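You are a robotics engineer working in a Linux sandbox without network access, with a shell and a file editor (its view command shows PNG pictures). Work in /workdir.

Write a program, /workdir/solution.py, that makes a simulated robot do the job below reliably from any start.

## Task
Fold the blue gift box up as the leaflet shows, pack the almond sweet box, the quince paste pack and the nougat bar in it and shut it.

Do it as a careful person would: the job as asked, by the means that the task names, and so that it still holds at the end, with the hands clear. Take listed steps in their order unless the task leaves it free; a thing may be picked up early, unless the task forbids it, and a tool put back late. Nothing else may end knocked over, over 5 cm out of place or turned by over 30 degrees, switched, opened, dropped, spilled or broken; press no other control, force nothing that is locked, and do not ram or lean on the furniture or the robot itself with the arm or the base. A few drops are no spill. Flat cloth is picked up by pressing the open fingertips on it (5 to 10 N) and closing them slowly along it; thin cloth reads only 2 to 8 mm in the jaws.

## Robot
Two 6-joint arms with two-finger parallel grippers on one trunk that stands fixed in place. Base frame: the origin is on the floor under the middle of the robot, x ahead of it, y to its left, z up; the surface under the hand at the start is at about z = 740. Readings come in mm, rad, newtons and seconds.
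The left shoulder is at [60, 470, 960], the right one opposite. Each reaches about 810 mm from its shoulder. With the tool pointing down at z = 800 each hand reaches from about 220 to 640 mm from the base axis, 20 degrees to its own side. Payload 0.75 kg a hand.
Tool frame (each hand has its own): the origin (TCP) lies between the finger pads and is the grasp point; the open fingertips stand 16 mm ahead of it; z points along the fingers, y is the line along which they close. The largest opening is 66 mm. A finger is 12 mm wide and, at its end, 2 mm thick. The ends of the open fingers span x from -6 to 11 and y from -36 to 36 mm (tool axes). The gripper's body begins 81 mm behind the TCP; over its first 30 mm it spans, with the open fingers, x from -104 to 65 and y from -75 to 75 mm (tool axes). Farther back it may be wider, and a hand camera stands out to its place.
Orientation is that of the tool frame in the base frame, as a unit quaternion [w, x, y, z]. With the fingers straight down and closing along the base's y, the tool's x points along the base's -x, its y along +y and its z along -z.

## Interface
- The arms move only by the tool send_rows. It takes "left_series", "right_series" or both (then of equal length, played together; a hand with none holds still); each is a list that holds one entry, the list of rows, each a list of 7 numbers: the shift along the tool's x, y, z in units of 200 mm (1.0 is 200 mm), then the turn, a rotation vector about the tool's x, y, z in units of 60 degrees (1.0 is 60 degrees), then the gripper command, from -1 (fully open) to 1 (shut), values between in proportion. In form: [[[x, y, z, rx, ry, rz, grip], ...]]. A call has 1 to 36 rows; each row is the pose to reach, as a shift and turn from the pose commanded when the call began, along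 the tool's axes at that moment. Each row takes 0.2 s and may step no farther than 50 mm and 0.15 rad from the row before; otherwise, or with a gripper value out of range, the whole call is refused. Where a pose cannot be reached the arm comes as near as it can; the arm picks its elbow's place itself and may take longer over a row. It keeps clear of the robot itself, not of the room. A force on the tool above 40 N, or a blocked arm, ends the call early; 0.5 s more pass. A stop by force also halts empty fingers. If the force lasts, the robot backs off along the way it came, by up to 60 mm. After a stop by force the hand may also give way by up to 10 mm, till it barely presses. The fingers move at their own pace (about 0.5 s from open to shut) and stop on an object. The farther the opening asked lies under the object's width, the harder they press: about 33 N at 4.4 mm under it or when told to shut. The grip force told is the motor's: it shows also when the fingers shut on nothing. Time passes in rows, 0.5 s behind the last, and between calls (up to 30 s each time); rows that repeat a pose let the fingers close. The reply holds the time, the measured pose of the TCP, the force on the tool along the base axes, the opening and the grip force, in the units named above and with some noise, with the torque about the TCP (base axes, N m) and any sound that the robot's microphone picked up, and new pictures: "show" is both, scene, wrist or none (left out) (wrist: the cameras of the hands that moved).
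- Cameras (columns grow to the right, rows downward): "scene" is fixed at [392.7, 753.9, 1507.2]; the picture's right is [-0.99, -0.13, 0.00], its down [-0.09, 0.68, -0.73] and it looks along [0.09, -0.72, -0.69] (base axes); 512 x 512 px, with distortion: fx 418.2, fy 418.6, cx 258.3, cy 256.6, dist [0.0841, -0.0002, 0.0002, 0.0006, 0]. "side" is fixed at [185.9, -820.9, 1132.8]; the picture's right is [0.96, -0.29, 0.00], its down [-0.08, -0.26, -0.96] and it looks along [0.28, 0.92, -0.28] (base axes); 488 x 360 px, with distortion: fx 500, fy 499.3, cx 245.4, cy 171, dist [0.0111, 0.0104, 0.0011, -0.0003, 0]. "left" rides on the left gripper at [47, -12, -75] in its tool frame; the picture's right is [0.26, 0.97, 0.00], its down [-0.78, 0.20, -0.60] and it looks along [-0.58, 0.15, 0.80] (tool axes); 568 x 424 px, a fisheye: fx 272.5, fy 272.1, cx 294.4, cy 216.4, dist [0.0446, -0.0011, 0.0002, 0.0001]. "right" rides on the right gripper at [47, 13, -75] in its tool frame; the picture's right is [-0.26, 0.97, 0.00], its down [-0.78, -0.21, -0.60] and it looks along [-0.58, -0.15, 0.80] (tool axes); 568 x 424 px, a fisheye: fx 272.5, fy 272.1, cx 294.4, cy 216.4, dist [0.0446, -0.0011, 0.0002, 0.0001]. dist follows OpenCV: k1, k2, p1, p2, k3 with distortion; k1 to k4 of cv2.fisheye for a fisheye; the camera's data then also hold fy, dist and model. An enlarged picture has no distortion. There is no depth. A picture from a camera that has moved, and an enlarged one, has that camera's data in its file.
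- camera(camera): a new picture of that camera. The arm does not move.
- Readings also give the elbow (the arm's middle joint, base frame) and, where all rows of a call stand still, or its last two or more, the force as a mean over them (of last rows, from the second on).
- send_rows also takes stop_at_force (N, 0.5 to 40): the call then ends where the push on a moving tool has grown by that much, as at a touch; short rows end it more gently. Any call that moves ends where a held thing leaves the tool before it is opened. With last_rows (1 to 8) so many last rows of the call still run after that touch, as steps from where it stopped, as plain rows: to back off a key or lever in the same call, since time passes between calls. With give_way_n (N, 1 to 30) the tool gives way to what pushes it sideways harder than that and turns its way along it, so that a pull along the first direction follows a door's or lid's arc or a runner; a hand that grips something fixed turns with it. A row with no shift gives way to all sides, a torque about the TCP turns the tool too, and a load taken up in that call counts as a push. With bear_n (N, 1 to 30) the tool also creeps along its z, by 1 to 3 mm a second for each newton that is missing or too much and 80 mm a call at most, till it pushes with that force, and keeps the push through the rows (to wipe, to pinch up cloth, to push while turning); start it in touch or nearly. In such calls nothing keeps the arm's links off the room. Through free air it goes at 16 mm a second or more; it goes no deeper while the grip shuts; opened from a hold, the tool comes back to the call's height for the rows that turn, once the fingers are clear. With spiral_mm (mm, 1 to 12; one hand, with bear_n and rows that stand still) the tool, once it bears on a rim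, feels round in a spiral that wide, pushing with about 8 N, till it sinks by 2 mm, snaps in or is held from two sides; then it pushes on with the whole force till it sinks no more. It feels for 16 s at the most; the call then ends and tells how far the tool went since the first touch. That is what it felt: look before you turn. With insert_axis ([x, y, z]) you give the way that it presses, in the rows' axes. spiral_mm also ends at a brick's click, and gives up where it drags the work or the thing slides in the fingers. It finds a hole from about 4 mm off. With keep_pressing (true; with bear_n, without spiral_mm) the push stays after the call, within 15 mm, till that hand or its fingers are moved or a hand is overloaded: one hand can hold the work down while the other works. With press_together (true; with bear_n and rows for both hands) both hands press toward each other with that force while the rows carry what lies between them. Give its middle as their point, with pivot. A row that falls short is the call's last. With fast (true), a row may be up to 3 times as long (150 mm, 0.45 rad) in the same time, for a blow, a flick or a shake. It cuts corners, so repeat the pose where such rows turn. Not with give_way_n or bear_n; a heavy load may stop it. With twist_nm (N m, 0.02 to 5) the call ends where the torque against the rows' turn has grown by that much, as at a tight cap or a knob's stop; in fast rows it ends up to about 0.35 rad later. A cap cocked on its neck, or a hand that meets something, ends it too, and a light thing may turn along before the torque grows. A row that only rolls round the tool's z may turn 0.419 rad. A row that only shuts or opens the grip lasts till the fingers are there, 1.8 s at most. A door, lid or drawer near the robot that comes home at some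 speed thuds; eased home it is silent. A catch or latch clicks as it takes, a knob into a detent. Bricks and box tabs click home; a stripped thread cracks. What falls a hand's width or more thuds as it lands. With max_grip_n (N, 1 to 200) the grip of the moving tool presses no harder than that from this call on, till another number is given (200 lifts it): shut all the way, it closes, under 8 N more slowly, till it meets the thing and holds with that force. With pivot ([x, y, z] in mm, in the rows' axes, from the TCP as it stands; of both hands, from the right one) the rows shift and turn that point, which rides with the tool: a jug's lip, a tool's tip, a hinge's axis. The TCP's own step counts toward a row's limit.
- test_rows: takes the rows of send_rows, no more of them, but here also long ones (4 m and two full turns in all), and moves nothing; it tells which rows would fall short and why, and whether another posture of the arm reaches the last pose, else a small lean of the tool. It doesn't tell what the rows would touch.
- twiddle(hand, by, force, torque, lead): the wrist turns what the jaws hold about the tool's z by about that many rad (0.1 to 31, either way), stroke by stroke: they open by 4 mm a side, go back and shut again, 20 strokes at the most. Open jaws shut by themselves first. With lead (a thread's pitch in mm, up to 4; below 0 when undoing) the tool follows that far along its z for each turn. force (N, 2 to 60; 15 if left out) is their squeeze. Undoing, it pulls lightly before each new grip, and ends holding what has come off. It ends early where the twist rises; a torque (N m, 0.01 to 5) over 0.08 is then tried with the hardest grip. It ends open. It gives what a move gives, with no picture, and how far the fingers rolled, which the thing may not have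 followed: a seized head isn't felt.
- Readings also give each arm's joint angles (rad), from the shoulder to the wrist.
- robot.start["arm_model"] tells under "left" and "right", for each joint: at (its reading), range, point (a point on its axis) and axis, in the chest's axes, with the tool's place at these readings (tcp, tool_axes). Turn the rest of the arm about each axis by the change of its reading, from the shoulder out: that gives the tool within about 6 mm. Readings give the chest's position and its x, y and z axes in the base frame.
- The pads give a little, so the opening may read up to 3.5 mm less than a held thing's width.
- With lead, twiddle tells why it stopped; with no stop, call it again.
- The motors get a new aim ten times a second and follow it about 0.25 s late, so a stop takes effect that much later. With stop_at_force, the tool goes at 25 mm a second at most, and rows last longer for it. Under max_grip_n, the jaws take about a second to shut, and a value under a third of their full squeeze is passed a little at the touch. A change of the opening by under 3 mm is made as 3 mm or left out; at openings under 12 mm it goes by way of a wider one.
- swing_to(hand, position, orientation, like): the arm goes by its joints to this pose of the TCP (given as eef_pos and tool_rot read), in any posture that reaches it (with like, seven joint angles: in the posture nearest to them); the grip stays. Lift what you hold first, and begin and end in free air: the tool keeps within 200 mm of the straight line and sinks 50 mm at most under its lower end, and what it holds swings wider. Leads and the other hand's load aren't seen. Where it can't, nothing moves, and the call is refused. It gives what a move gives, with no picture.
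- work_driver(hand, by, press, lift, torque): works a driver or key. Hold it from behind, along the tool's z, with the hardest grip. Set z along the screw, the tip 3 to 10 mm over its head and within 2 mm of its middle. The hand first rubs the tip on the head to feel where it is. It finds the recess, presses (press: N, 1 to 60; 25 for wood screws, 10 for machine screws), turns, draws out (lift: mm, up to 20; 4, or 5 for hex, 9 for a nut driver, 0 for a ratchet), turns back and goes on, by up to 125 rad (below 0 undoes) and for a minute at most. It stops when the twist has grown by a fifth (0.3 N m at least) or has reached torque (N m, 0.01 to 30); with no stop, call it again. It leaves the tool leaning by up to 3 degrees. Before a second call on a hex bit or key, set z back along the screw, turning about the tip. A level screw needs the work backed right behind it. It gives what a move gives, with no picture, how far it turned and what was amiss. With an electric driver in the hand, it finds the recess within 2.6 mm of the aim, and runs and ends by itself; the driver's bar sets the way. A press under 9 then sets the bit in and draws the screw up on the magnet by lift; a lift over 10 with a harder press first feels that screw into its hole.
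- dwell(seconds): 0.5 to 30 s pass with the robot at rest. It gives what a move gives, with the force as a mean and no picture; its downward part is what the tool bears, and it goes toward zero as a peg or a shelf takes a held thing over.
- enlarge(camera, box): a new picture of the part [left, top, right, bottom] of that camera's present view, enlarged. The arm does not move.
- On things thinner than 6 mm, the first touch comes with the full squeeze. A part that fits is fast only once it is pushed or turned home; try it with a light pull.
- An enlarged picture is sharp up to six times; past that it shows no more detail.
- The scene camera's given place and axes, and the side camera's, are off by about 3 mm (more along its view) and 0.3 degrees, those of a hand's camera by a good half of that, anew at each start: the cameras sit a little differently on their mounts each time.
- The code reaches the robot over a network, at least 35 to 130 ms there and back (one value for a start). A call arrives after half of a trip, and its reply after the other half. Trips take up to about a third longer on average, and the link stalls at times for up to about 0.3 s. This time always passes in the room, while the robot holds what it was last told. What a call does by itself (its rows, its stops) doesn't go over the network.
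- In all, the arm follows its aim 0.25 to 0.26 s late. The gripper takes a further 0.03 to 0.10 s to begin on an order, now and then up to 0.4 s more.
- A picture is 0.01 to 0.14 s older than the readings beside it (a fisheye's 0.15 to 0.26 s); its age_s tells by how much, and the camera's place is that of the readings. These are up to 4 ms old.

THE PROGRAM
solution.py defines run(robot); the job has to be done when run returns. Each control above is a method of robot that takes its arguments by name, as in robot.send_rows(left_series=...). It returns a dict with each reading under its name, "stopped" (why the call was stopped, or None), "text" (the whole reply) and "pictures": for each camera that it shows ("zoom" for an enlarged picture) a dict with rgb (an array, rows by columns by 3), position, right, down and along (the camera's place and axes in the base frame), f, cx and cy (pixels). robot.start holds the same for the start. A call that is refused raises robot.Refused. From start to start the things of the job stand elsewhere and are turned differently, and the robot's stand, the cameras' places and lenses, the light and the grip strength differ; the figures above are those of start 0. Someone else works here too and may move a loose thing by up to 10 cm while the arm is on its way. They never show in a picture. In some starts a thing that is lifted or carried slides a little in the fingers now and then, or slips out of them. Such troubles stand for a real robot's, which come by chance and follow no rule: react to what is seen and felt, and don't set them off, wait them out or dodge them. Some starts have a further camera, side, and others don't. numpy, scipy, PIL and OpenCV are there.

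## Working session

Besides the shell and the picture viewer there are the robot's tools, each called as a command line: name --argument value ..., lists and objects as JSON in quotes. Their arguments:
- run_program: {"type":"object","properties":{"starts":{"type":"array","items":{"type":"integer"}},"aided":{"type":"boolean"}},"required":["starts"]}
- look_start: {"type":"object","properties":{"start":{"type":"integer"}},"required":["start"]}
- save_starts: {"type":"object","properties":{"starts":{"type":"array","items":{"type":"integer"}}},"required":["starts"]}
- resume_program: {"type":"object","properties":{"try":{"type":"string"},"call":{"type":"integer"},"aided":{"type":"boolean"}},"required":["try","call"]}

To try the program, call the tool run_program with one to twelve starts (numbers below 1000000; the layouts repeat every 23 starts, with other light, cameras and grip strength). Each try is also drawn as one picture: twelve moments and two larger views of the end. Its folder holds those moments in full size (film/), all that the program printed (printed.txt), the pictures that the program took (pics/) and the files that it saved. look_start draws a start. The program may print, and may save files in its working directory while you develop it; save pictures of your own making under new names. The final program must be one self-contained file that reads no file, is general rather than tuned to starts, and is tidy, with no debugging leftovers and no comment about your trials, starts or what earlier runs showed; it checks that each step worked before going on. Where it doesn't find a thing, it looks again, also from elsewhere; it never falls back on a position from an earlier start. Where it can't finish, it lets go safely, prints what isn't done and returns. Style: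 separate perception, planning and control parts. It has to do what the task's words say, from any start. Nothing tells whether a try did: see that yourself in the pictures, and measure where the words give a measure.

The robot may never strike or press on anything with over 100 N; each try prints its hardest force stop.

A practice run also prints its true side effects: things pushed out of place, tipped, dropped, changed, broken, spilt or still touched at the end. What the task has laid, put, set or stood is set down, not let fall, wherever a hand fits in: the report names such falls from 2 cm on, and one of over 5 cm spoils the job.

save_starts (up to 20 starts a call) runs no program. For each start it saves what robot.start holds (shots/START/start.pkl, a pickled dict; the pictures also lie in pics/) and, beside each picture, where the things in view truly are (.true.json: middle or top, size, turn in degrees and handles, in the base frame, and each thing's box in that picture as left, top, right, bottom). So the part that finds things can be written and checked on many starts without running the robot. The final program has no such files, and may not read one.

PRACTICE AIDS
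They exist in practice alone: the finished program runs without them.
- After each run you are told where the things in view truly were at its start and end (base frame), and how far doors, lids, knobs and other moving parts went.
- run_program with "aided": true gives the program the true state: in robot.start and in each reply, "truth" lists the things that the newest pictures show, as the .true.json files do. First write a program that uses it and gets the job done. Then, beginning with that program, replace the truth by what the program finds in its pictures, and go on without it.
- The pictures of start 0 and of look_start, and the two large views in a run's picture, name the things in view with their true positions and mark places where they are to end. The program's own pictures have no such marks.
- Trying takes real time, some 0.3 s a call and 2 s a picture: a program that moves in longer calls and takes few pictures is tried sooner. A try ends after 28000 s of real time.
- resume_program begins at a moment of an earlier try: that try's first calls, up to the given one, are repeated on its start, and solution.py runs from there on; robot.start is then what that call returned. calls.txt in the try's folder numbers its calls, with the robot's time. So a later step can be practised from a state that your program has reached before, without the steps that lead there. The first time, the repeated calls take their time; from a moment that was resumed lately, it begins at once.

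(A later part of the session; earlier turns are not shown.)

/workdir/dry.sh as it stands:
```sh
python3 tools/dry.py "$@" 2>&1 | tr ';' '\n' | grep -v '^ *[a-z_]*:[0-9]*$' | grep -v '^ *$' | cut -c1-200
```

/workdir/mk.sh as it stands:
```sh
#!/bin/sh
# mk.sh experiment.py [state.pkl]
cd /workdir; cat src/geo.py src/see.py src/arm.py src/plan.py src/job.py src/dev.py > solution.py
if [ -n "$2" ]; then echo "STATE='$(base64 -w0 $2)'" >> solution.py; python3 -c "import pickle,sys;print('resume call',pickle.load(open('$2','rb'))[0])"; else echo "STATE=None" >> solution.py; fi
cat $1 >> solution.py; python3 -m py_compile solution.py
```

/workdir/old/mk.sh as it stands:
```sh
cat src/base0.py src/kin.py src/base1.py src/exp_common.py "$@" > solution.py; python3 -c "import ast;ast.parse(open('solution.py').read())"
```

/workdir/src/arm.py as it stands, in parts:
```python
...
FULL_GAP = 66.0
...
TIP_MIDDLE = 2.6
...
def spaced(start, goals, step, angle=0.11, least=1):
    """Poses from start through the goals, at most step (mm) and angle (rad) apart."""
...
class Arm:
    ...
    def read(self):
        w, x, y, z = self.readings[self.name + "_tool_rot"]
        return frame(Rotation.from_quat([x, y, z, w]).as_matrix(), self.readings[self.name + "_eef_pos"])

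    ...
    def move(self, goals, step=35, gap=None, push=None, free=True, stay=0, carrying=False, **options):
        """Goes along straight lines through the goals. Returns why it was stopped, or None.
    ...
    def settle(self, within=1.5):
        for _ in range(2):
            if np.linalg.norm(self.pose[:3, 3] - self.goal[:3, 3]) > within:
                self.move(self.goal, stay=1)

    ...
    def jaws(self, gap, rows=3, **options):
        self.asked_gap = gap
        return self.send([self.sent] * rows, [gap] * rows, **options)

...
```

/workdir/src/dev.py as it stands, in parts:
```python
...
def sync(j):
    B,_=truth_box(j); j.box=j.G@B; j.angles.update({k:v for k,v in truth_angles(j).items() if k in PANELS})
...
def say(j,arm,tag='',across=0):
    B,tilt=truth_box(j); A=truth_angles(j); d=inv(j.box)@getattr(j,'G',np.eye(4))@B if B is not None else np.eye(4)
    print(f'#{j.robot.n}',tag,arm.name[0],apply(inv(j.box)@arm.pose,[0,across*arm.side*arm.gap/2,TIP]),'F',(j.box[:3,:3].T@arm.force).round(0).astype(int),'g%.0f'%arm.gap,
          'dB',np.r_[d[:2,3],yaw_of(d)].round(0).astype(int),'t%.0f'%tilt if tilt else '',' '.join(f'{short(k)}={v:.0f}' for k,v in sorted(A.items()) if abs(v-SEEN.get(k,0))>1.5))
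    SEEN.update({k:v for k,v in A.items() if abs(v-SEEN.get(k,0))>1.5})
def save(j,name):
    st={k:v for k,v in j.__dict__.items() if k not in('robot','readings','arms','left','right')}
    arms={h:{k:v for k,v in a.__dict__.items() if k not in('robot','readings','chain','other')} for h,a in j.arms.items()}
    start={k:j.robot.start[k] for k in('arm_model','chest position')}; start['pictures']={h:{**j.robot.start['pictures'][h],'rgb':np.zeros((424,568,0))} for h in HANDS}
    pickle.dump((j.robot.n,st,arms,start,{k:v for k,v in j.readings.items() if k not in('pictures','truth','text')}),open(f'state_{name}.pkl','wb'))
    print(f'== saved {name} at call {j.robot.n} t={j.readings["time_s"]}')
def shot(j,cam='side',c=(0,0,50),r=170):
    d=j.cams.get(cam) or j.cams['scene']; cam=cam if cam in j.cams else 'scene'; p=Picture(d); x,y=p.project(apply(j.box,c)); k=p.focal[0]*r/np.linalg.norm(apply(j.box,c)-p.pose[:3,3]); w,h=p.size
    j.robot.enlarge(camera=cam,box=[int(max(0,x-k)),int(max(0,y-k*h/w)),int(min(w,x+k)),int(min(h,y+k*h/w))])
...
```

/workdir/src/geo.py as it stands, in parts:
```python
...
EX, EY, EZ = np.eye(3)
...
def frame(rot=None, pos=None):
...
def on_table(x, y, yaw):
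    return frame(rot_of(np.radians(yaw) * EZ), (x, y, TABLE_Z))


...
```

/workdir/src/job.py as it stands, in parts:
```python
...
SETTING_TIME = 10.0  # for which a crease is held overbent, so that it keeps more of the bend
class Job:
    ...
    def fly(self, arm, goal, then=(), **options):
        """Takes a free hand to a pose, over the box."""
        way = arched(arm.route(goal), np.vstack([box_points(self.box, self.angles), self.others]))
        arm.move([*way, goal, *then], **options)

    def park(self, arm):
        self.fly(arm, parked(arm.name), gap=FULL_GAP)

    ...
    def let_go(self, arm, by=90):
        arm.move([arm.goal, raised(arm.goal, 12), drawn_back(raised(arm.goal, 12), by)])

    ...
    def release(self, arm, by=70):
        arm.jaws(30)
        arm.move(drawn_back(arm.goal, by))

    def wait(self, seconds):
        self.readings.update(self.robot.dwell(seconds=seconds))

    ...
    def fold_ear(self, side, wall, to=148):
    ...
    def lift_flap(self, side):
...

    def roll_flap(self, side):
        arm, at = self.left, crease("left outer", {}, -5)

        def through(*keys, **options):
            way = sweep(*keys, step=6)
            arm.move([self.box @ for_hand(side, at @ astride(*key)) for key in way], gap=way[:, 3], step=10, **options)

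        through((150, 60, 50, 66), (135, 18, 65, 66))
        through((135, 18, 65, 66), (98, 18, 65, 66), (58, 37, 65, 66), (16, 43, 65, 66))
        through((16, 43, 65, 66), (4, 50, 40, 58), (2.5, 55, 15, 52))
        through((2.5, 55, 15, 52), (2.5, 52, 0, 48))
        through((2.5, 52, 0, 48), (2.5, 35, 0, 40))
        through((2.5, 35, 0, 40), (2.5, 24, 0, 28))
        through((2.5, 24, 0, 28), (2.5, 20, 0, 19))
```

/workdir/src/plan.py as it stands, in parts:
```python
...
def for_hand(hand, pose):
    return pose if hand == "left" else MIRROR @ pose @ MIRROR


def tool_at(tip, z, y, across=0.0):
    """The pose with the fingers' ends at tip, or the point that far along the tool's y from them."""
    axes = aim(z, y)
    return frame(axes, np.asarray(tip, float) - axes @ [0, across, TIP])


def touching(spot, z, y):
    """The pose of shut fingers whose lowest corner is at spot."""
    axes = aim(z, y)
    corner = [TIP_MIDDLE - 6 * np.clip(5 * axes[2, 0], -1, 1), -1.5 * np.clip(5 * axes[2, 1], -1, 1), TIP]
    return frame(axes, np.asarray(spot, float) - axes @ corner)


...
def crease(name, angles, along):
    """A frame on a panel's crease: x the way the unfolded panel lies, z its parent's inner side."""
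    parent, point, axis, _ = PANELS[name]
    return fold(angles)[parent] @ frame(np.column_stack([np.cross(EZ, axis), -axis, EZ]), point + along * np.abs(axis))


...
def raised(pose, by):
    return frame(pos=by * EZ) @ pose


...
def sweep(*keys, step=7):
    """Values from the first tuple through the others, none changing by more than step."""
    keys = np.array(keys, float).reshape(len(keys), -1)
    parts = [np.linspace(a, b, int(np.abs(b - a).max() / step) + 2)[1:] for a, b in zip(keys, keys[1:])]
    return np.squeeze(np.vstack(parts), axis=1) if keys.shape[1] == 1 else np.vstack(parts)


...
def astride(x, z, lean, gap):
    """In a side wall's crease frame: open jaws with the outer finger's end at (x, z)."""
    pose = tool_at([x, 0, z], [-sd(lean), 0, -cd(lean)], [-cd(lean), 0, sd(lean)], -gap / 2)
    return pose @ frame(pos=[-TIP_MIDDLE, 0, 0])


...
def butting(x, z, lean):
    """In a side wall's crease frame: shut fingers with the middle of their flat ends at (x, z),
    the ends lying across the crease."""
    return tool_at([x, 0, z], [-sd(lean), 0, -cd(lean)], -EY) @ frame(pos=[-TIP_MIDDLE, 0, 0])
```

View /workdir/view/a.png

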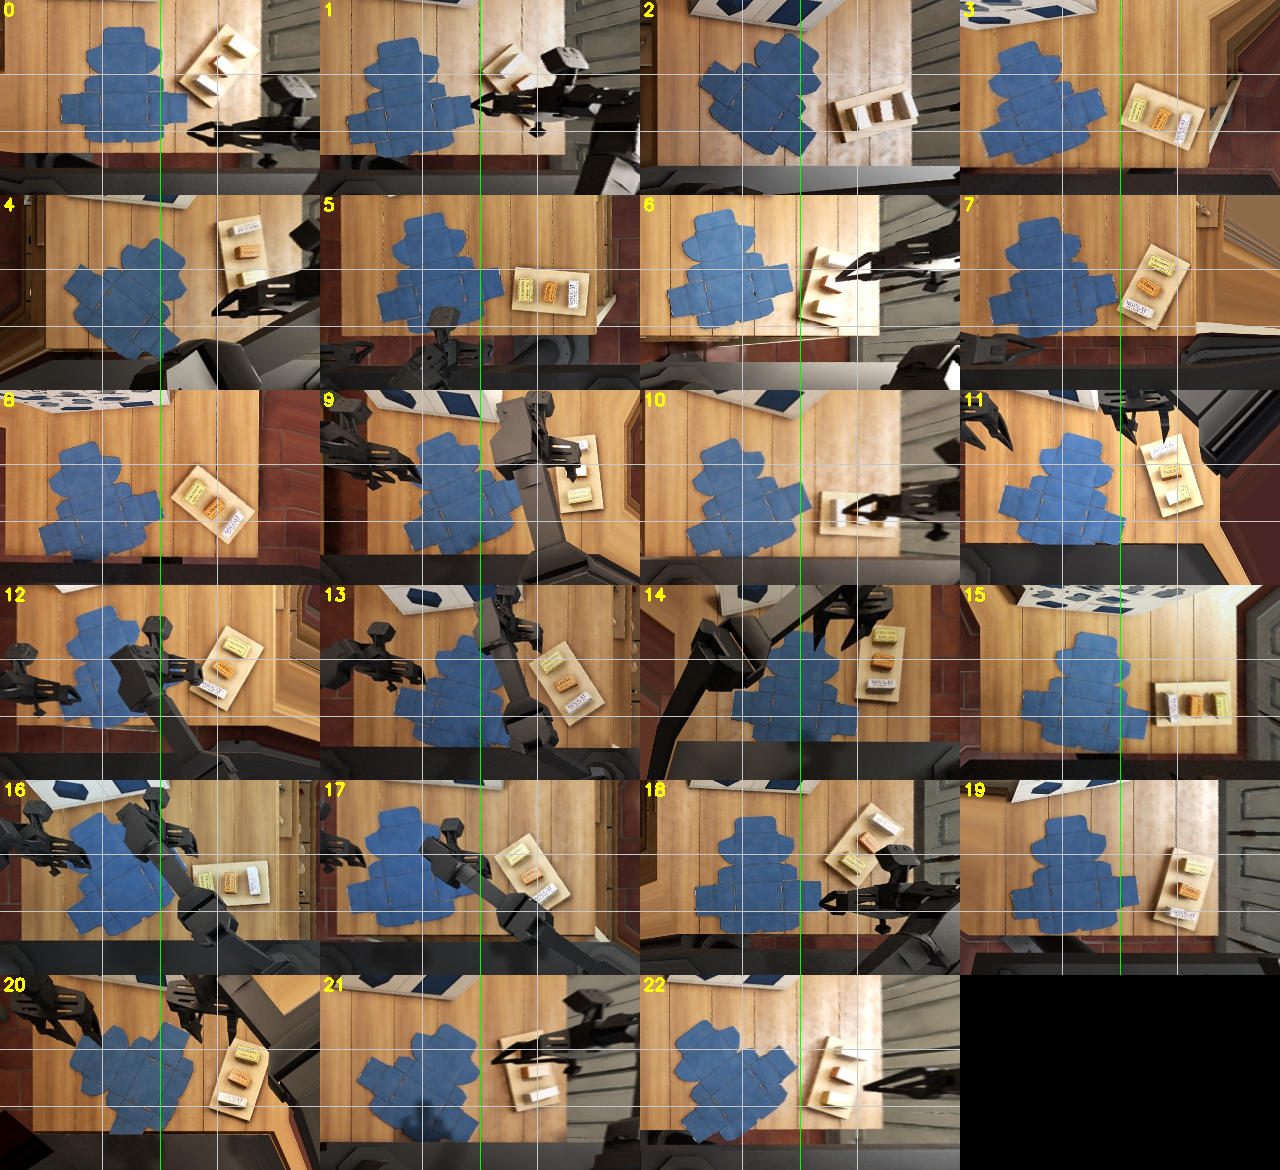

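```bash
cd /workdir
python3 - <<'E'
s=open('src/job.py').read()
s=s[:s.index("    def roll_flap(")]
s+='''    def at_side(self, side, pose):
        """A pose given in a side wall's crease frame."""
        return self.box @ for_hand(side, crease("left outer", {}, -5) @ pose)

    def crease_rim(self, side):
        """Pushes the flap upright by the corner between rim and inner wall, and presses the rim down.

        Without this, the inner wall's crease takes nearly the whole turn and the tabs stay too high.
        """
        arm = self.left

        def pose(*key):
            return self.at_side(side, butting(*key))

        self.fly(arm, pose(100, 42, 60), then=[pose(75, 38, 60)], gap=0)
        arm.move([pose(*key) for key in sweep((75, 38, 60), (48, 46, 60), (30, 60, 58), (10, 68.5, 56))], step=10)
        arm.settle()
        keys = [(1.2, 70.8, 50), (-0.5, 70.8, 42), (-2.3, 70.2, 32), (-4, 68.2, 18), (-4.5, 65, 0)]
        arm.move([pose(*key) for key in keys], push=[f * pose(*key)[:3, 2] for key, f in zip(keys, (4, 10, 15, 17, 17))],
                 step=3)
        self.wait(SETTING_TIME / 2)
        arm.move([arm.goal, pose(0, 75, 0), pose(25, 85, 10), pose(70, 90, 30)], step=15)
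        self.angles.update({f"{side} outer": 52, f"{side} rim": 46, f"{side} inner": 23})

    def roll_flap(self, side):
        """One finger stands the outer wall up, the other turns the inner wall down into the box."""
        arm = self.left
        way = sweep((100, 25, 65, 66), (58, 37, 65, 66), (16, 43, 65, 66), (4, 50, 40, 58), (2.5, 55, 15, 52),
                    (2.5, 52, 0, 48), (2.5, 35, 0, 40), (2.5, 22, 0, 28), (2.5, 18, 0, 16), step=6)
        self.fly(arm, self.at_side(side, astride(100, 25, 65, 66)), gap=FULL_GAP)
        arm.move([self.at_side(side, astride(*key)) for key in way], gap=way[:, 3], step=10)
        arm.move(self.at_side(side, astride(2, 18, 0, 10)), gap=0, stay=5)
        arm.move([self.at_side(side, astride(10, z, 0, 26)) for z in (20, 20, 20, 78)], gap=26)
        self.angles.update({f"{side} outer": 90, f"{side} rim": 80, f"{side} inner": 100})

    def press_rim(self, side):
        """Presses the tabs home."""
        arm = self.left
        over, on = (self.box @ for_hand(side, touching([-5, 83.5, z], -EZ, -EY)) for z in (76, 66.5))
        self.fly(arm, over, gap=0)
        arm.settle(1)
        arm.move([raised(on, 2), on], push=[-3 * EZ, -18 * EZ], step=2, stay=2)
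        arm.move([on, raised(over, 6)])
        self.angles.update({f"{side} rim": 90, f"{side} inner": 90})

    def take_wall(self, arm, side, flip=1):
        """Grips a finished side wall from above."""
        hold = for_hand(side, tool_at([-5, 85, 30], -EZ, -flip * EY) @ frame(pos=[-TIP_MIDDLE, 0, 0]))
        self.fly(arm, raised(self.box @ hold, 50), then=[self.box @ hold], gap=30)
        arm.settle()
        arm.jaws(0, rows=4)
        return hold

    def slide(self, arm, hold, places):
        """Leads the gripped box over the table."""
        arm.move([place @ hold for place in spaced(self.box, places, 25, 0.1)], stay=1, carrying=True)
        self.box = places[-1]
'''
open('src/job.py','w').write(s)
E
cat > x/e28.py <<'E'
def experiment(j):
    L,R=j.left,j.right
    L.move(j.at_side('right',astride(10,78,0,26)),gap=26); j.angles.update({'right outer':90,'right rim':80,'right inner':100})
    j.press_rim('right'); say(j,L,'clicked')
    j.let_go(R); j.park(R)
    h=j.take_wall(L,'right'); print(np.degrees(L.q))
    j.slide(L,h,[on_table(368,225,220),on_table(368,215,280),on_table(350,115,345)]); print(np.degrees(L.q)); say(j,L,'turned')
    j.release(L); j.park(L); sync(j); save(j,'turned')
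    j.take_wall(R,'right'); print(np.degrees(R.q)); R.move(R.goal,push=-8*EZ); say(j,R,'held'); sync(j)
    j.fold_ear('left','back'); say(j,L,'ear'); j.fold_ear('left','front'); say(j,L,'ears'); sync(j); save(j,'ears2')
    j.lift_flap('left'); say(j,L,'lifted'); sync(j)
    j.crease_rim('left'); say(j,L,'creased')
    j.roll_flap('left'); say(j,L,'rolled'); 
    j.press_rim('left'); say(j,L,'clicked'); shot(j,'scene')
    R.move(R.goal); j.release(R); j.park(R); sync(j); save(j,'tray')
E
sh mk.sh x/e28.py runs/050_start0/state_seated.pkl; BOARD=-20 sh dry.sh
```

```text
resume call 196
clicked
 [ 27.2  27.  111.3  -0.6  42.2   6.8]
   DRY ['slide:2', 'experiment:6'] left rail/RW 1 | left cam/lid 5 | left rail/lid 1 | left wrist/lid 2 | left hous/RW 1
   DRY ['slide:2', 'experiment:6'] left UNREACH q[ 60  40  90   0  50 210] 0 | left hous/LW 3 | left UNREACH q[ 60  40  90   0  50 220] 0 | left UNREACH q[ 60  40  80   0  60 220] 0 | left UNREACH q[ 
[ 59.9  43.5  76.8  -0.5  58.4 226.4]
turned
    DRY ['jaws:2', 'release:1'] left UNREACH q[ 60  40  80   0  60 230] 0
   DRY ['release:2', 'experiment:7'] left UNREACH q[ 60  40  80   0  60 230] 0 | left UNREACH q[ 60  40  70   0  70 230] 0
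   DRY ['fly:3', 'park:1'] left UNREACH q[ 60  40  80   0  60 230] 0 | left UNREACH q[ 60  30  80   0  60 220] 0 | left UNREACH q[ 60  30  80   0  60 210] 0 | left UNREACH q[ 60  30  90   0  60 210] 0
== saved turned at call 214 t=39.60000000000003
[  63.9   57.4   51.9   -2.3   71.3 -105.5]
held
    DRY ['through:2', 'fold_ear:12'] left cam/LI 6
   DRY ['through:2', 'fold_ear:15'] left UNREACH q[  20   30  120   90   30 -170] 0 | left UNREACH q[  20   30  120   90   30 -180] 0 | left UNREACH q[  30   30  120   90   30 -190] 0 | left UNREACH q
   DRY ['fold_ear:17', 'experiment:9'] left UNREACH q[  30   30  120  100   20 -250] 0 | left UNREACH q[  30   30  120  100   20 -240] 0 | left UNREACH q[  30   30  130  100   20 -240] 0 | left UNREAC
   DRY ['let_go:1', 'fold_ear:18'] left UNREACH q[  20   30  130  100   30 -200] 0 | left UNREACH q[  20   20  130   90   30 -190] 0 | left UNREACH q[  20   20  130   80   30 -190] 0
ear
    DRY ['fly:3', 'fold_ear:11'] left UNREACH q[  20   20  130   80   30 -190] 0 | left UNREACH q[  20   20  130   80   30 -180] 0 | left UNREACH q[  20   10  130   80   40 -180] 0 | left UNREACH q[  
   DRY ['through:2', 'fold_ear:12'] left UNREACH q[  20   30  140   90   40 -170] 0
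ears
 == saved ears2 at call 237 t=88.10000000000056
   DRY ['lift_flap:13', 'experiment:10'] left f+/other rail 15 | left UNREACH q[ 40  20 110  40  50 170] 0
lifted
    DRY ['crease_rim:14', 'experiment:11'] left hous/other rail 5 | left hous/other wrist 3
   DRY ['crease_rim:17', 'experiment:11'] left hous/other rail 9 | left hous/other wrist 4
creased
    DRY ['roll_flap:6', 'experiment:12'] left UNREACH q[ 30  20 110  40  40 170] 0 | left UNREACH q[ 40  20 110  30  40 180] 0 | left UNREACH q[ 40  20 110  20  40 190] 0 | left rail/other rail 3 | le
   DRY ['roll_flap:6', 'experiment:12'] left UNREACH q[ 40  30 100   0  50 210] 0 | left rail/other rail 1 | left rail/LI 1 | left cam/LI 2 | left UNREACH q[ 40  30 110   0  40 210] 0
   DRY ['roll_flap:7', 'experiment:12'] left UNREACH q[ 40  30 110   0  40 210] 0 | left rail/LI 2 | left rail/other rail 16 | left cam/LI 4
   DRY ['roll_flap:8', 'experiment:12'] left UNREACH q[ 40  30 110   0  40 210] 0 | left rail/LI 2 | left rail/other rail 13 | left cam/LI 1 | left UNREACH q[ 40  30 100   0  50 210] 0
rolled
    DRY ['fly:3', 'press_rim:4'] left UNREACH q[ 40  20 110   0  50 210] 0 | left rail/other rail 12 | left UNREACH q[ 40  20 110   0  50 200] 0 | left UNREACH q[ 40  20 110   0  50 190] 0 | left UNRE
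   DRY ['fly:3', 'press_rim:4'] left rail/other rail 17 | left hous/other wrist 6 | left hous/other fore 20
   DRY ['fly:3', 'press_rim:4'] left rail/other rail 16
   DRY ['settle:3', 'press_rim:5'] left rail/other rail 17
   DRY ['settle:3', 'press_rim:5'] left rail/other rail 15
   DRY ['press_rim:6', 'experiment:13'] left rail/other rail 12
   DRY ['press_rim:7', 'experiment:13'] left rail/other rail 12
clicked
    DRY ['release:2', 'experiment:14'] right rail/other rail 13
   DRY ['fly:3', 'park:1'] right rail/other rail 19
== saved tray at call 273 t=197.89999999999765
time 197.89999999999765
```

```bash
cd /workdir && ls && wc -l src/*.py && cat mk.sh dry.sh
```

```text
__pycache__
dry.sh
mk.sh
old
pics
runs
shots
solution.py
src
start0
tools
view
x
  237 src/arm.py
   78 src/dev.py
  178 src/geo.py
  268 src/job.py
  152 src/plan.py
  189 src/see.py
 1102 total
#!/bin/sh
# mk.sh experiment.py [state.pkl]
cd /workdir; cat src/geo.py src/see.py src/arm.py src/plan.py src/job.py src/dev.py > solution.py
if [ -n "$2" ]; then echo "STATE='$(base64 -w0 $2)'" >> solution.py; python3 -c "import pickle,sys;print('resume call',pickle.load(open('$2','rb'))[0])"; else echo "STATE=None" >> solution.py; fi
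cat $1 >> solution.py; python3 -m py_compile solution.py
python3 tools/dry.py "$@" 2>&1 | tr ';' '\n' | grep -v '^ *[a-z_]*:[0-9]*$' | grep -v '^ *$' | cut -c1-200
```

```bash
cd /workdir && cat src/geo.py src/arm.py
```

```text
import re

import cv2
import numpy as np
from scipy.optimize import least_squares
from scipy.spatial.transform import Rotation

# ---------------------------------------------------------------- geometry
TABLE_Z = 740.0
HANDS = ("left", "right")
SIDE = {"left": 1, "right": -1}
EX, EY, EZ = np.eye(3)


def sd(a):
    return np.sin(np.radians(a))


def cd(a):
    return np.cos(np.radians(a))


def unit(v):
    v = np.asarray(v, float)
    return v / np.linalg.norm(v)


def frame(rot=None, pos=None):
    m = np.eye(4)
    if rot is not None:
        m[:3, :3] = rot
    if pos is not None:
        m[:3, 3] = pos
    return m


def inv(m):
    return frame(m[:3, :3].T, -m[:3, :3].T @ m[:3, 3])


def rot_of(vec):
    return cv2.Rodrigues(np.array(vec, float))[0]


def vec_of(rot):
    return Rotation.from_matrix(rot).as_rotvec()


def turn(axis, degrees, point=(0, 0, 0)):
    """The turn about the line along axis through point."""
    r, p = rot_of(np.radians(degrees) * unit(axis)), np.asarray(point, float)
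    return frame(r, p - r @ p)


def apply(m, pts):
    return np.asarray(pts, float) @ m[:3, :3].T + m[:3, 3]


def aim(z, y):
    """Tool axes with the fingers along z, closing as nearly along y as they can."""
    z, y = unit(z), np.asarray(y, float)
    y = unit(y - z * (y @ z))
    return np.column_stack([np.cross(y, z), y, z])


def blend(a, b, s):
    step = rot_of(s * vec_of(a[:3, :3].T @ b[:3, :3]))
    return frame(a[:3, :3] @ step, (1 - s) * a[:3, 3] + s * b[:3, 3])


def on_table(x, y, yaw):
    return frame(rot_of(np.radians(yaw) * EZ), (x, y, TABLE_Z))


def yaw_of(m):
    return np.degrees(np.arctan2(m[1, 0], m[0, 0]))


def wrap(a):
    return (a + 180) % 360 - 180


# ---------------------------------------------------------------- the box
# Box frame: origin on the table under the middle of the floor panel, x towards
# the lid, y to the left. Outlines are those of the flat blank; each starts and
# ends on the panel's crease.
CARD = 3.0


def blank_panels():
    """name -> (parent, point on the crease, its direction, outline)."""
    def both(half):
        return half + [(x, -y) for x, y in half[::-1]]

    def corner(cx, cy, r, start, stop, n):
        return [(cx + r * cd(a), cy + r * sd(a)) for a in np.linspace(start, stop, n)]

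    ear = [(60, 85), (60, 134), (63.6, 138), (101.3, 138), (115.5, 113.3), (117, 85)]
    wing = [(123, 77.5), (125, 87), (130, 97), (138, 106), (150, 118), (168.7, 131.3),
            (203.7, 131.3), (222.7, 77.5)]
    panels = {
        "floor": (None, (0, 0), EX, both([(-56.5, 88), (56.5, 88)])),
        "front": ("floor", (-56.5, 0), EY, both([(-56.5, 85.5), (-119.3, 85.5)]
                                                + corner(-119.3, 0, 10, 90, 18, 3))),
        "back": ("floor", (56.5, 0), -EY, both([(56.5, 85.5), (120, 85.5)])),
        "lid": ("back", (120, 0), -EY, both([(120, 77.5), (230, 77.5)])),
        "tuck": ("lid", (230, 0), -EY, both([(230, 73)] + corner(262.4, 49, 24, 90, 0, 5))),
    }
    for hand, s in SIDE.items():
        def add(name, parent, y, outline):
            panels[f"{hand} {name}"] = (parent, (0, s * y), s * EX, [(u, s * v) for u, v in outline])
        add("front ear", "front", 85, [(-u, v) for u, v in ear])
        add("back ear", "back", 85, ear)
        add("outer", "floor", 88, [(-57.7, 88), (-57.7, 151.5), (57.7, 151.5), (57.7, 88)])
        add("rim", f"{hand} outer", 151.5, [(-53.6, 151.5), (-53.6, 158), (53.6, 158), (53.6, 151.5)])
        add("inner", f"{hand} rim", 158, [(-53.6, 158), (-50.7, 220), (50.7, 220), (53.6, 158)])
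        add("wing", "lid", 77.5, wing)
    return {name: (parent, np.array([*point, CARD / 2]), axis, np.array(outline, float))
            for name, (parent, point, axis, outline) in panels.items()}


PANELS = blank_panels()


def fold(angles):
    """name -> the motion that takes that panel from the flat blank to its folded place."""
    out = {}
    for name, (parent, point, axis, _) in PANELS.items():
        a = angles.get(name, 0.0)
        out[name] = np.eye(4) if parent is None else out[parent] @ turn(axis, a, point) if a else out[parent]
    return out


# ---------------------------------------------------------------- cameras
class Picture:
    """A picture with its lens and the camera's given place."""

    def __init__(self, data):
        self.rgb = np.asarray(data["rgb"])
        self.focal = np.array([data["f"], data.get("fy", data["f"])])
        self.centre = np.array([data["cx"], data["cy"]])
        self.dist = data.get("dist")
        self.fisheye = data.get("model") == "fisheye"
        u, _, v = np.linalg.svd(np.column_stack([data["right"], data["down"], data["along"]]))
        self.pose = frame(u @ v, data["position"])
        self.size = np.array(self.rgb.shape[1::-1])

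    def pixels(self, pts):
        """Pixels of points given in the camera's own frame."""
        x, y, z = np.moveaxis(pts, -1, 0)
        k = self.dist
        if self.fisheye:
            r = np.hypot(x, y)
            t = np.arctan2(r, z)
            s = t * (1 + t ** 2 * (k[0] + t ** 2 * (k[1] + t ** 2 * (k[2] + t ** 2 * k[3])))) / np.maximum(r, 1e-9)
            u, v = x * s, y * s
        else:
            z = np.maximum(z, 1e-3)
            u, v = np.clip(x / z, -3, 3), np.clip(y / z, -3, 3)
            if k is not None:
                r2 = u * u + v * v
                g = 1 + r2 * (k[0] + r2 * (k[1] + r2 * k[4]))
                u, v = (u * g + 2 * k[2] * u * v + k[3] * (r2 + 2 * u * u),
                        v * g + k[2] * (r2 + 2 * v * v) + 2 * k[3] * u * v)
        return np.stack([u, v], -1) * self.focal + self.centre

    def project(self, pts):
        return self.pixels(apply(inv(self.pose), pts))

    def holds(self, px, margin=3):
        ok = ((px > margin) & (px < self.size - 1 - margin)).all(-1)
        if self.fisheye:
            ok &= np.linalg.norm(px - self.centre, axis=-1) < 1.1 * self.focal[0] - margin
        return ok

    def sample(self, image, px):
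        px = px.astype(np.float32)
        return cv2.remap(image, px[..., 0], px[..., 1], cv2.INTER_LINEAR, borderMode=cv2.BORDER_REPLICATE)


# ---------------------------------------------------------------- control
JOINTS = [0, 1, 3, 4, 5, 6]
FULL_GAP = 66.0
TIP = 16.0
TIP_MIDDLE = 2.6
# How far friction keeps each joint from its aim (rad) when it moves up or down.
LAG_UP = np.array([-4.2, -6.7, -9.6, -2.5, 0.0, -5.5]) * 1e-3
LAG_DOWN = np.array([5.3, 17.0, 7.6, 3.5, 4.0, 6.0]) * 1e-3
STIFFNESS = np.array([80, 180, 180, 60, 80, 30]) * 1e3  # of the joints, N mm / rad


class Trouble(Exception):
    """A step that cannot be completed."""


class Chain:
    """The kinematics of one arm."""

    def __init__(self, model, chest):
        self.at = np.array(model["at"])[JOINTS]
        self.range = np.array(model["range"])[JOINTS]
        self.points = np.array(model["point"])[JOINTS] + chest
        self.axes = np.array([unit(model["axis"][j]) for j in JOINTS])
        u, _, v = np.linalg.svd(np.array(model["tool_axes"]).T)
        self.home = frame(u @ v, np.array(model["tcp"]) + chest)

    def links(self, q):
        """The tool's pose, and each joint's point and axis."""
        rot, pos, points, axes = np.eye(3), np.zeros(3), [], []
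        for p, a, d in zip(self.points, self.axes, q - self.at):
            points.append(rot @ p + pos)
            axes.append(rot @ a)
            rot = rot @ rot_of(a * d)
            pos = points[-1] - rot @ p
        return frame(rot, pos) @ self.home, np.array(points), np.array(axes)

    def pose(self, q):
        return self.links(q)[0]

    def solve(self, pose, q):
        """The joint angles near q that give the pose, or come nearest to it."""
        q = np.array(q, float)
        for _ in range(40):
            now, points, axes = self.links(q)
            error = np.r_[pose[:3, 3] - now[:3, 3], 200 * vec_of(pose[:3, :3] @ now[:3, :3].T)]
            if np.abs(error).max() < 0.01:
                break
            jac = np.vstack([np.cross(axes, now[:3, 3] - points).T, 200 * axes.T])
            step = np.linalg.solve(jac.T @ jac + 4 * np.eye(6), jac.T @ error)
            q += step * min(1, 0.4 / np.abs(step).max())
            q[2] = max(q[2], 0.15)
        return q

    def posture(self, pose):
        """The joint angles for a pose, with the elbow up and the wrist not flipped."""
        q = self.solve(pose, self.at)
        if q[4] < 0:
            q = self.solve(pose, q * [1, 1, 1, 1, -1, 1] + [0, 0, 0, np.pi, 0, np.pi])
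        return np.radians(wrap(np.degrees(q)))

    def reaches(self, pose, q):
        return (np.linalg.norm(self.pose(q)[:3, 3] - pose[:3, 3]) < 1
                and (q > self.range[:, 0] + 0.04).all() and (q < self.range[:, 1] - 0.04).all())


def spaced(start, goals, step, angle=0.11, least=1):
    """Poses from start through the goals, at most step (mm) and angle (rad) apart."""
    out = []
    for goal in goals:
        length = np.linalg.norm(goal[:3, 3] - start[:3, 3])
        rotation = np.linalg.norm(vec_of(start[:3, :3].T @ goal[:3, :3]))
        n = max(1, least, int(np.ceil(max(length / step, rotation / angle))))
        out += [blend(start, goal, (i + 1) / n) for i in range(n)]
        start = goal
    return out


class Arm:
    """Moves one hand in true coordinates, allowing for joint offsets and friction."""

    def __init__(self, robot, readings, name):
        self.robot, self.readings, self.name, self.side = robot, readings, name, SIDE[name]
        self.chain = Chain(robot.start["arm_model"][name], np.array(robot.start["chest position"]))
        self.offset = np.zeros(6)
        self.mount = np.eye(4)
        self.camera = inv(self.read) @ Picture(robot.start["pictures"][name]).pose
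        self.asked_gap = FULL_GAP
        self.forget_aim()

    def forget_aim(self):
        self.sent, self.goal, self.push, self.lag = self.read, self.pose, np.zeros(3), np.zeros(6)

    def recalibrate(self, offset, mount):
        self.goal = self.chain.pose(self.chain.solve(self.goal, self.q + self.offset) - self.offset + offset)
        self.offset, self.mount = offset, mount

    @property
    def read(self):
        w, x, y, z = self.readings[self.name + "_tool_rot"]
        return frame(Rotation.from_quat([x, y, z, w]).as_matrix(), self.readings[self.name + "_eef_pos"])

    @property
    def q(self):
        return self.chain.solve(self.read, np.array(self.readings[self.name + "_joint angles"])[JOINTS])

    @property
    def pose(self):
        return self.chain.pose(self.q + self.offset)

    @property
    def gap(self):
        return self.readings[self.name + "_finger_gap"]

    @property
    def force(self):
        return np.array(self.readings[self.name + "_wrist_force"])

    def send(self, poses, gaps, **options):
        back = inv(self.sent)
        rows = []
        for pose, gap in zip(poses, gaps):
            d = back @ pose
            rows.append([*(d[:3, 3] / 200).tolist(), *(vec_of(d[:3, :3]) / (np.pi / 3)).tolist(),
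                         float(1 - 2 * gap / FULL_GAP)])
        self.readings.update(self.robot.send_rows(**{self.name + "_series": [rows]}, **options))
        stopped = self.readings["stopped"]
        self.sent = self.read if stopped else poses[-1]
        if stopped:
            push, self.push = self.push, np.zeros(3)
            self.other.press_again()
            self.push = push
        return stopped

    def lead(self, poses, pushes):
        """What to command so that the hand comes to the given poses and pushes so hard there."""
        q, lag, out = self.q, self.lag, []
        for pose, push in zip(poses, pushes):
            new = self.chain.solve(pose, q + self.offset) - self.offset
            _, points, axes = self.chain.links(new)
            down = LAG_DOWN.copy()
            down[1] += 7.5e-5 * (np.linalg.norm((points[4] - points[1])[:2]) - 430)
            bend = np.cross(axes, apply(pose, TIP * EZ) - points) @ push / STIFFNESS
            lag = lag + np.clip(np.abs(new - q) / 0.004, 0, 1) * (np.where(new > q, LAG_UP, down) - lag)
            q = new
            out.append(self.chain.pose(q + bend - lag))
        return out, lag

    def move(self, goals, step=35, gap=None, push=None, free=True, stay=0, carrying=False, **options):
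        """Goes along straight lines through the goals. Returns why it was stopped, or None.

        gap is the opening of the jaws and push the force of the fingertips, each one in all or
        one for each goal; free says that the hand ends in free air, so that its readings tell
        what was last commanded.
        """
        goals = [goals] if isinstance(goals, np.ndarray) else list(goals)
        widths = np.broadcast_to(self.asked_gap if gap is None else gap, len(goals))
        forces = np.broadcast_to(0.0 if push is None else push, (len(goals), 3))
        poses, gaps, pushes = [], [], []
        for goal, width, force in zip(goals, widths, forces):
            start, before = (poses[-1], pushes[-1]) if poses else (self.goal, self.push)
            part = spaced(start, [goal], step, least=int(np.linalg.norm(force - before) / 3))
            poses += part
            gaps += [width] * len(part)
            pushes += list(np.linspace(before, force, len(part) + 1)[1:])
        for series in (poses, gaps, pushes):
            series += series[-1:] * stay
        slips = 0
        while poses:
            count = min(len(poses), 30)
            while True:
                led, lag = self.lead(poses[:count], pushes)
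                parts = [spaced(a, [b], 48, 0.145) for a, b in zip([self.sent] + led, led)]
                if sum(map(len, parts)) <= 36:
                    break
                count -= 3
            self.asked_gap = gaps[count - 1]
            stopped = self.send(sum(parts, []), [g for g, part in zip(gaps, parts) for _ in part], **options)
            if stopped:
                # Card that yields between the jaws is reported as a thing that has left them.
                slips += 1
                if carrying or slips > 8 or "left the tool" not in stopped:
                    self.forget_aim()
                    return stopped
                row = int(re.search(r"row (\d+)", stopped).group(1))
                count = int(np.searchsorted(np.cumsum([len(part) for part in parts]), row))
            else:
                self.goal, self.push, self.lag = poses[count - 1], pushes[count - 1], lag
                if free and push is None:
                    self.sent = blend(self.sent, self.chain.pose(self.q - lag), 0.7)
            poses, gaps, pushes = poses[count:], gaps[count:], pushes[count:]
        return None

    def press_again(self):
        """A stop takes back the commands of both hands: this one takes up its push again."""
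        self.sent = self.read
        if self.push.any():
            push, self.push = self.push, np.zeros(3)
            self.move(self.goal, push=push)

    def shift(self, by, **options):
        return self.move(frame(pos=by) @ self.goal, **options)

    def settle(self, within=1.5):
        for _ in range(2):
            if np.linalg.norm(self.pose[:3, 3] - self.goal[:3, 3]) > within:
                self.move(self.goal, stay=1)

    def route(self, goal):
        """Poses on the way to a goal in free air: the fingers on a straight line, the joints evenly."""
        first, last = self.q + self.offset, self.chain.posture(goal)
        if not self.chain.reaches(goal, last):
            raise Trouble(f"the {self.name} arm does not reach where it has to go")
        start, way = self.goal, []
        n = 2 + int(max(np.abs(last - first).max() / 0.1, np.linalg.norm(goal[:3, 3] - start[:3, 3]) / 33))
        for s in np.linspace(0, 1, n):
            pose = self.chain.pose((1 - s) * first + s * last)
            pose[:3, 3] = (1 - s) * start[:3, 3] + s * goal[:3, 3]
            way.append(pose)
        return way

    def jaws(self, gap, rows=3, **options):
        self.asked_gap = gap
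        return self.send([self.sent] * rows, [gap] * rows, **options)

    def look(self):
        """A picture from the hand's camera, with the camera's true pose."""
        self.readings.update(self.robot.dwell(seconds=0.5))
        picture = Picture(self.robot.camera(camera=self.name)["pictures"][self.name])
        picture.hand, picture.q, picture.given = self.name, self.q, picture.pose
        picture.tool, picture.gap = self.pose, self.gap
        picture.pose = self.camera_pose(picture.q, picture.given, self.offset, self.mount)
        return picture

    def camera_pose(self, q, given, offset, mount):
        return self.chain.pose(q + offset) @ inv(self.chain.pose(q)) @ given @ mount
```

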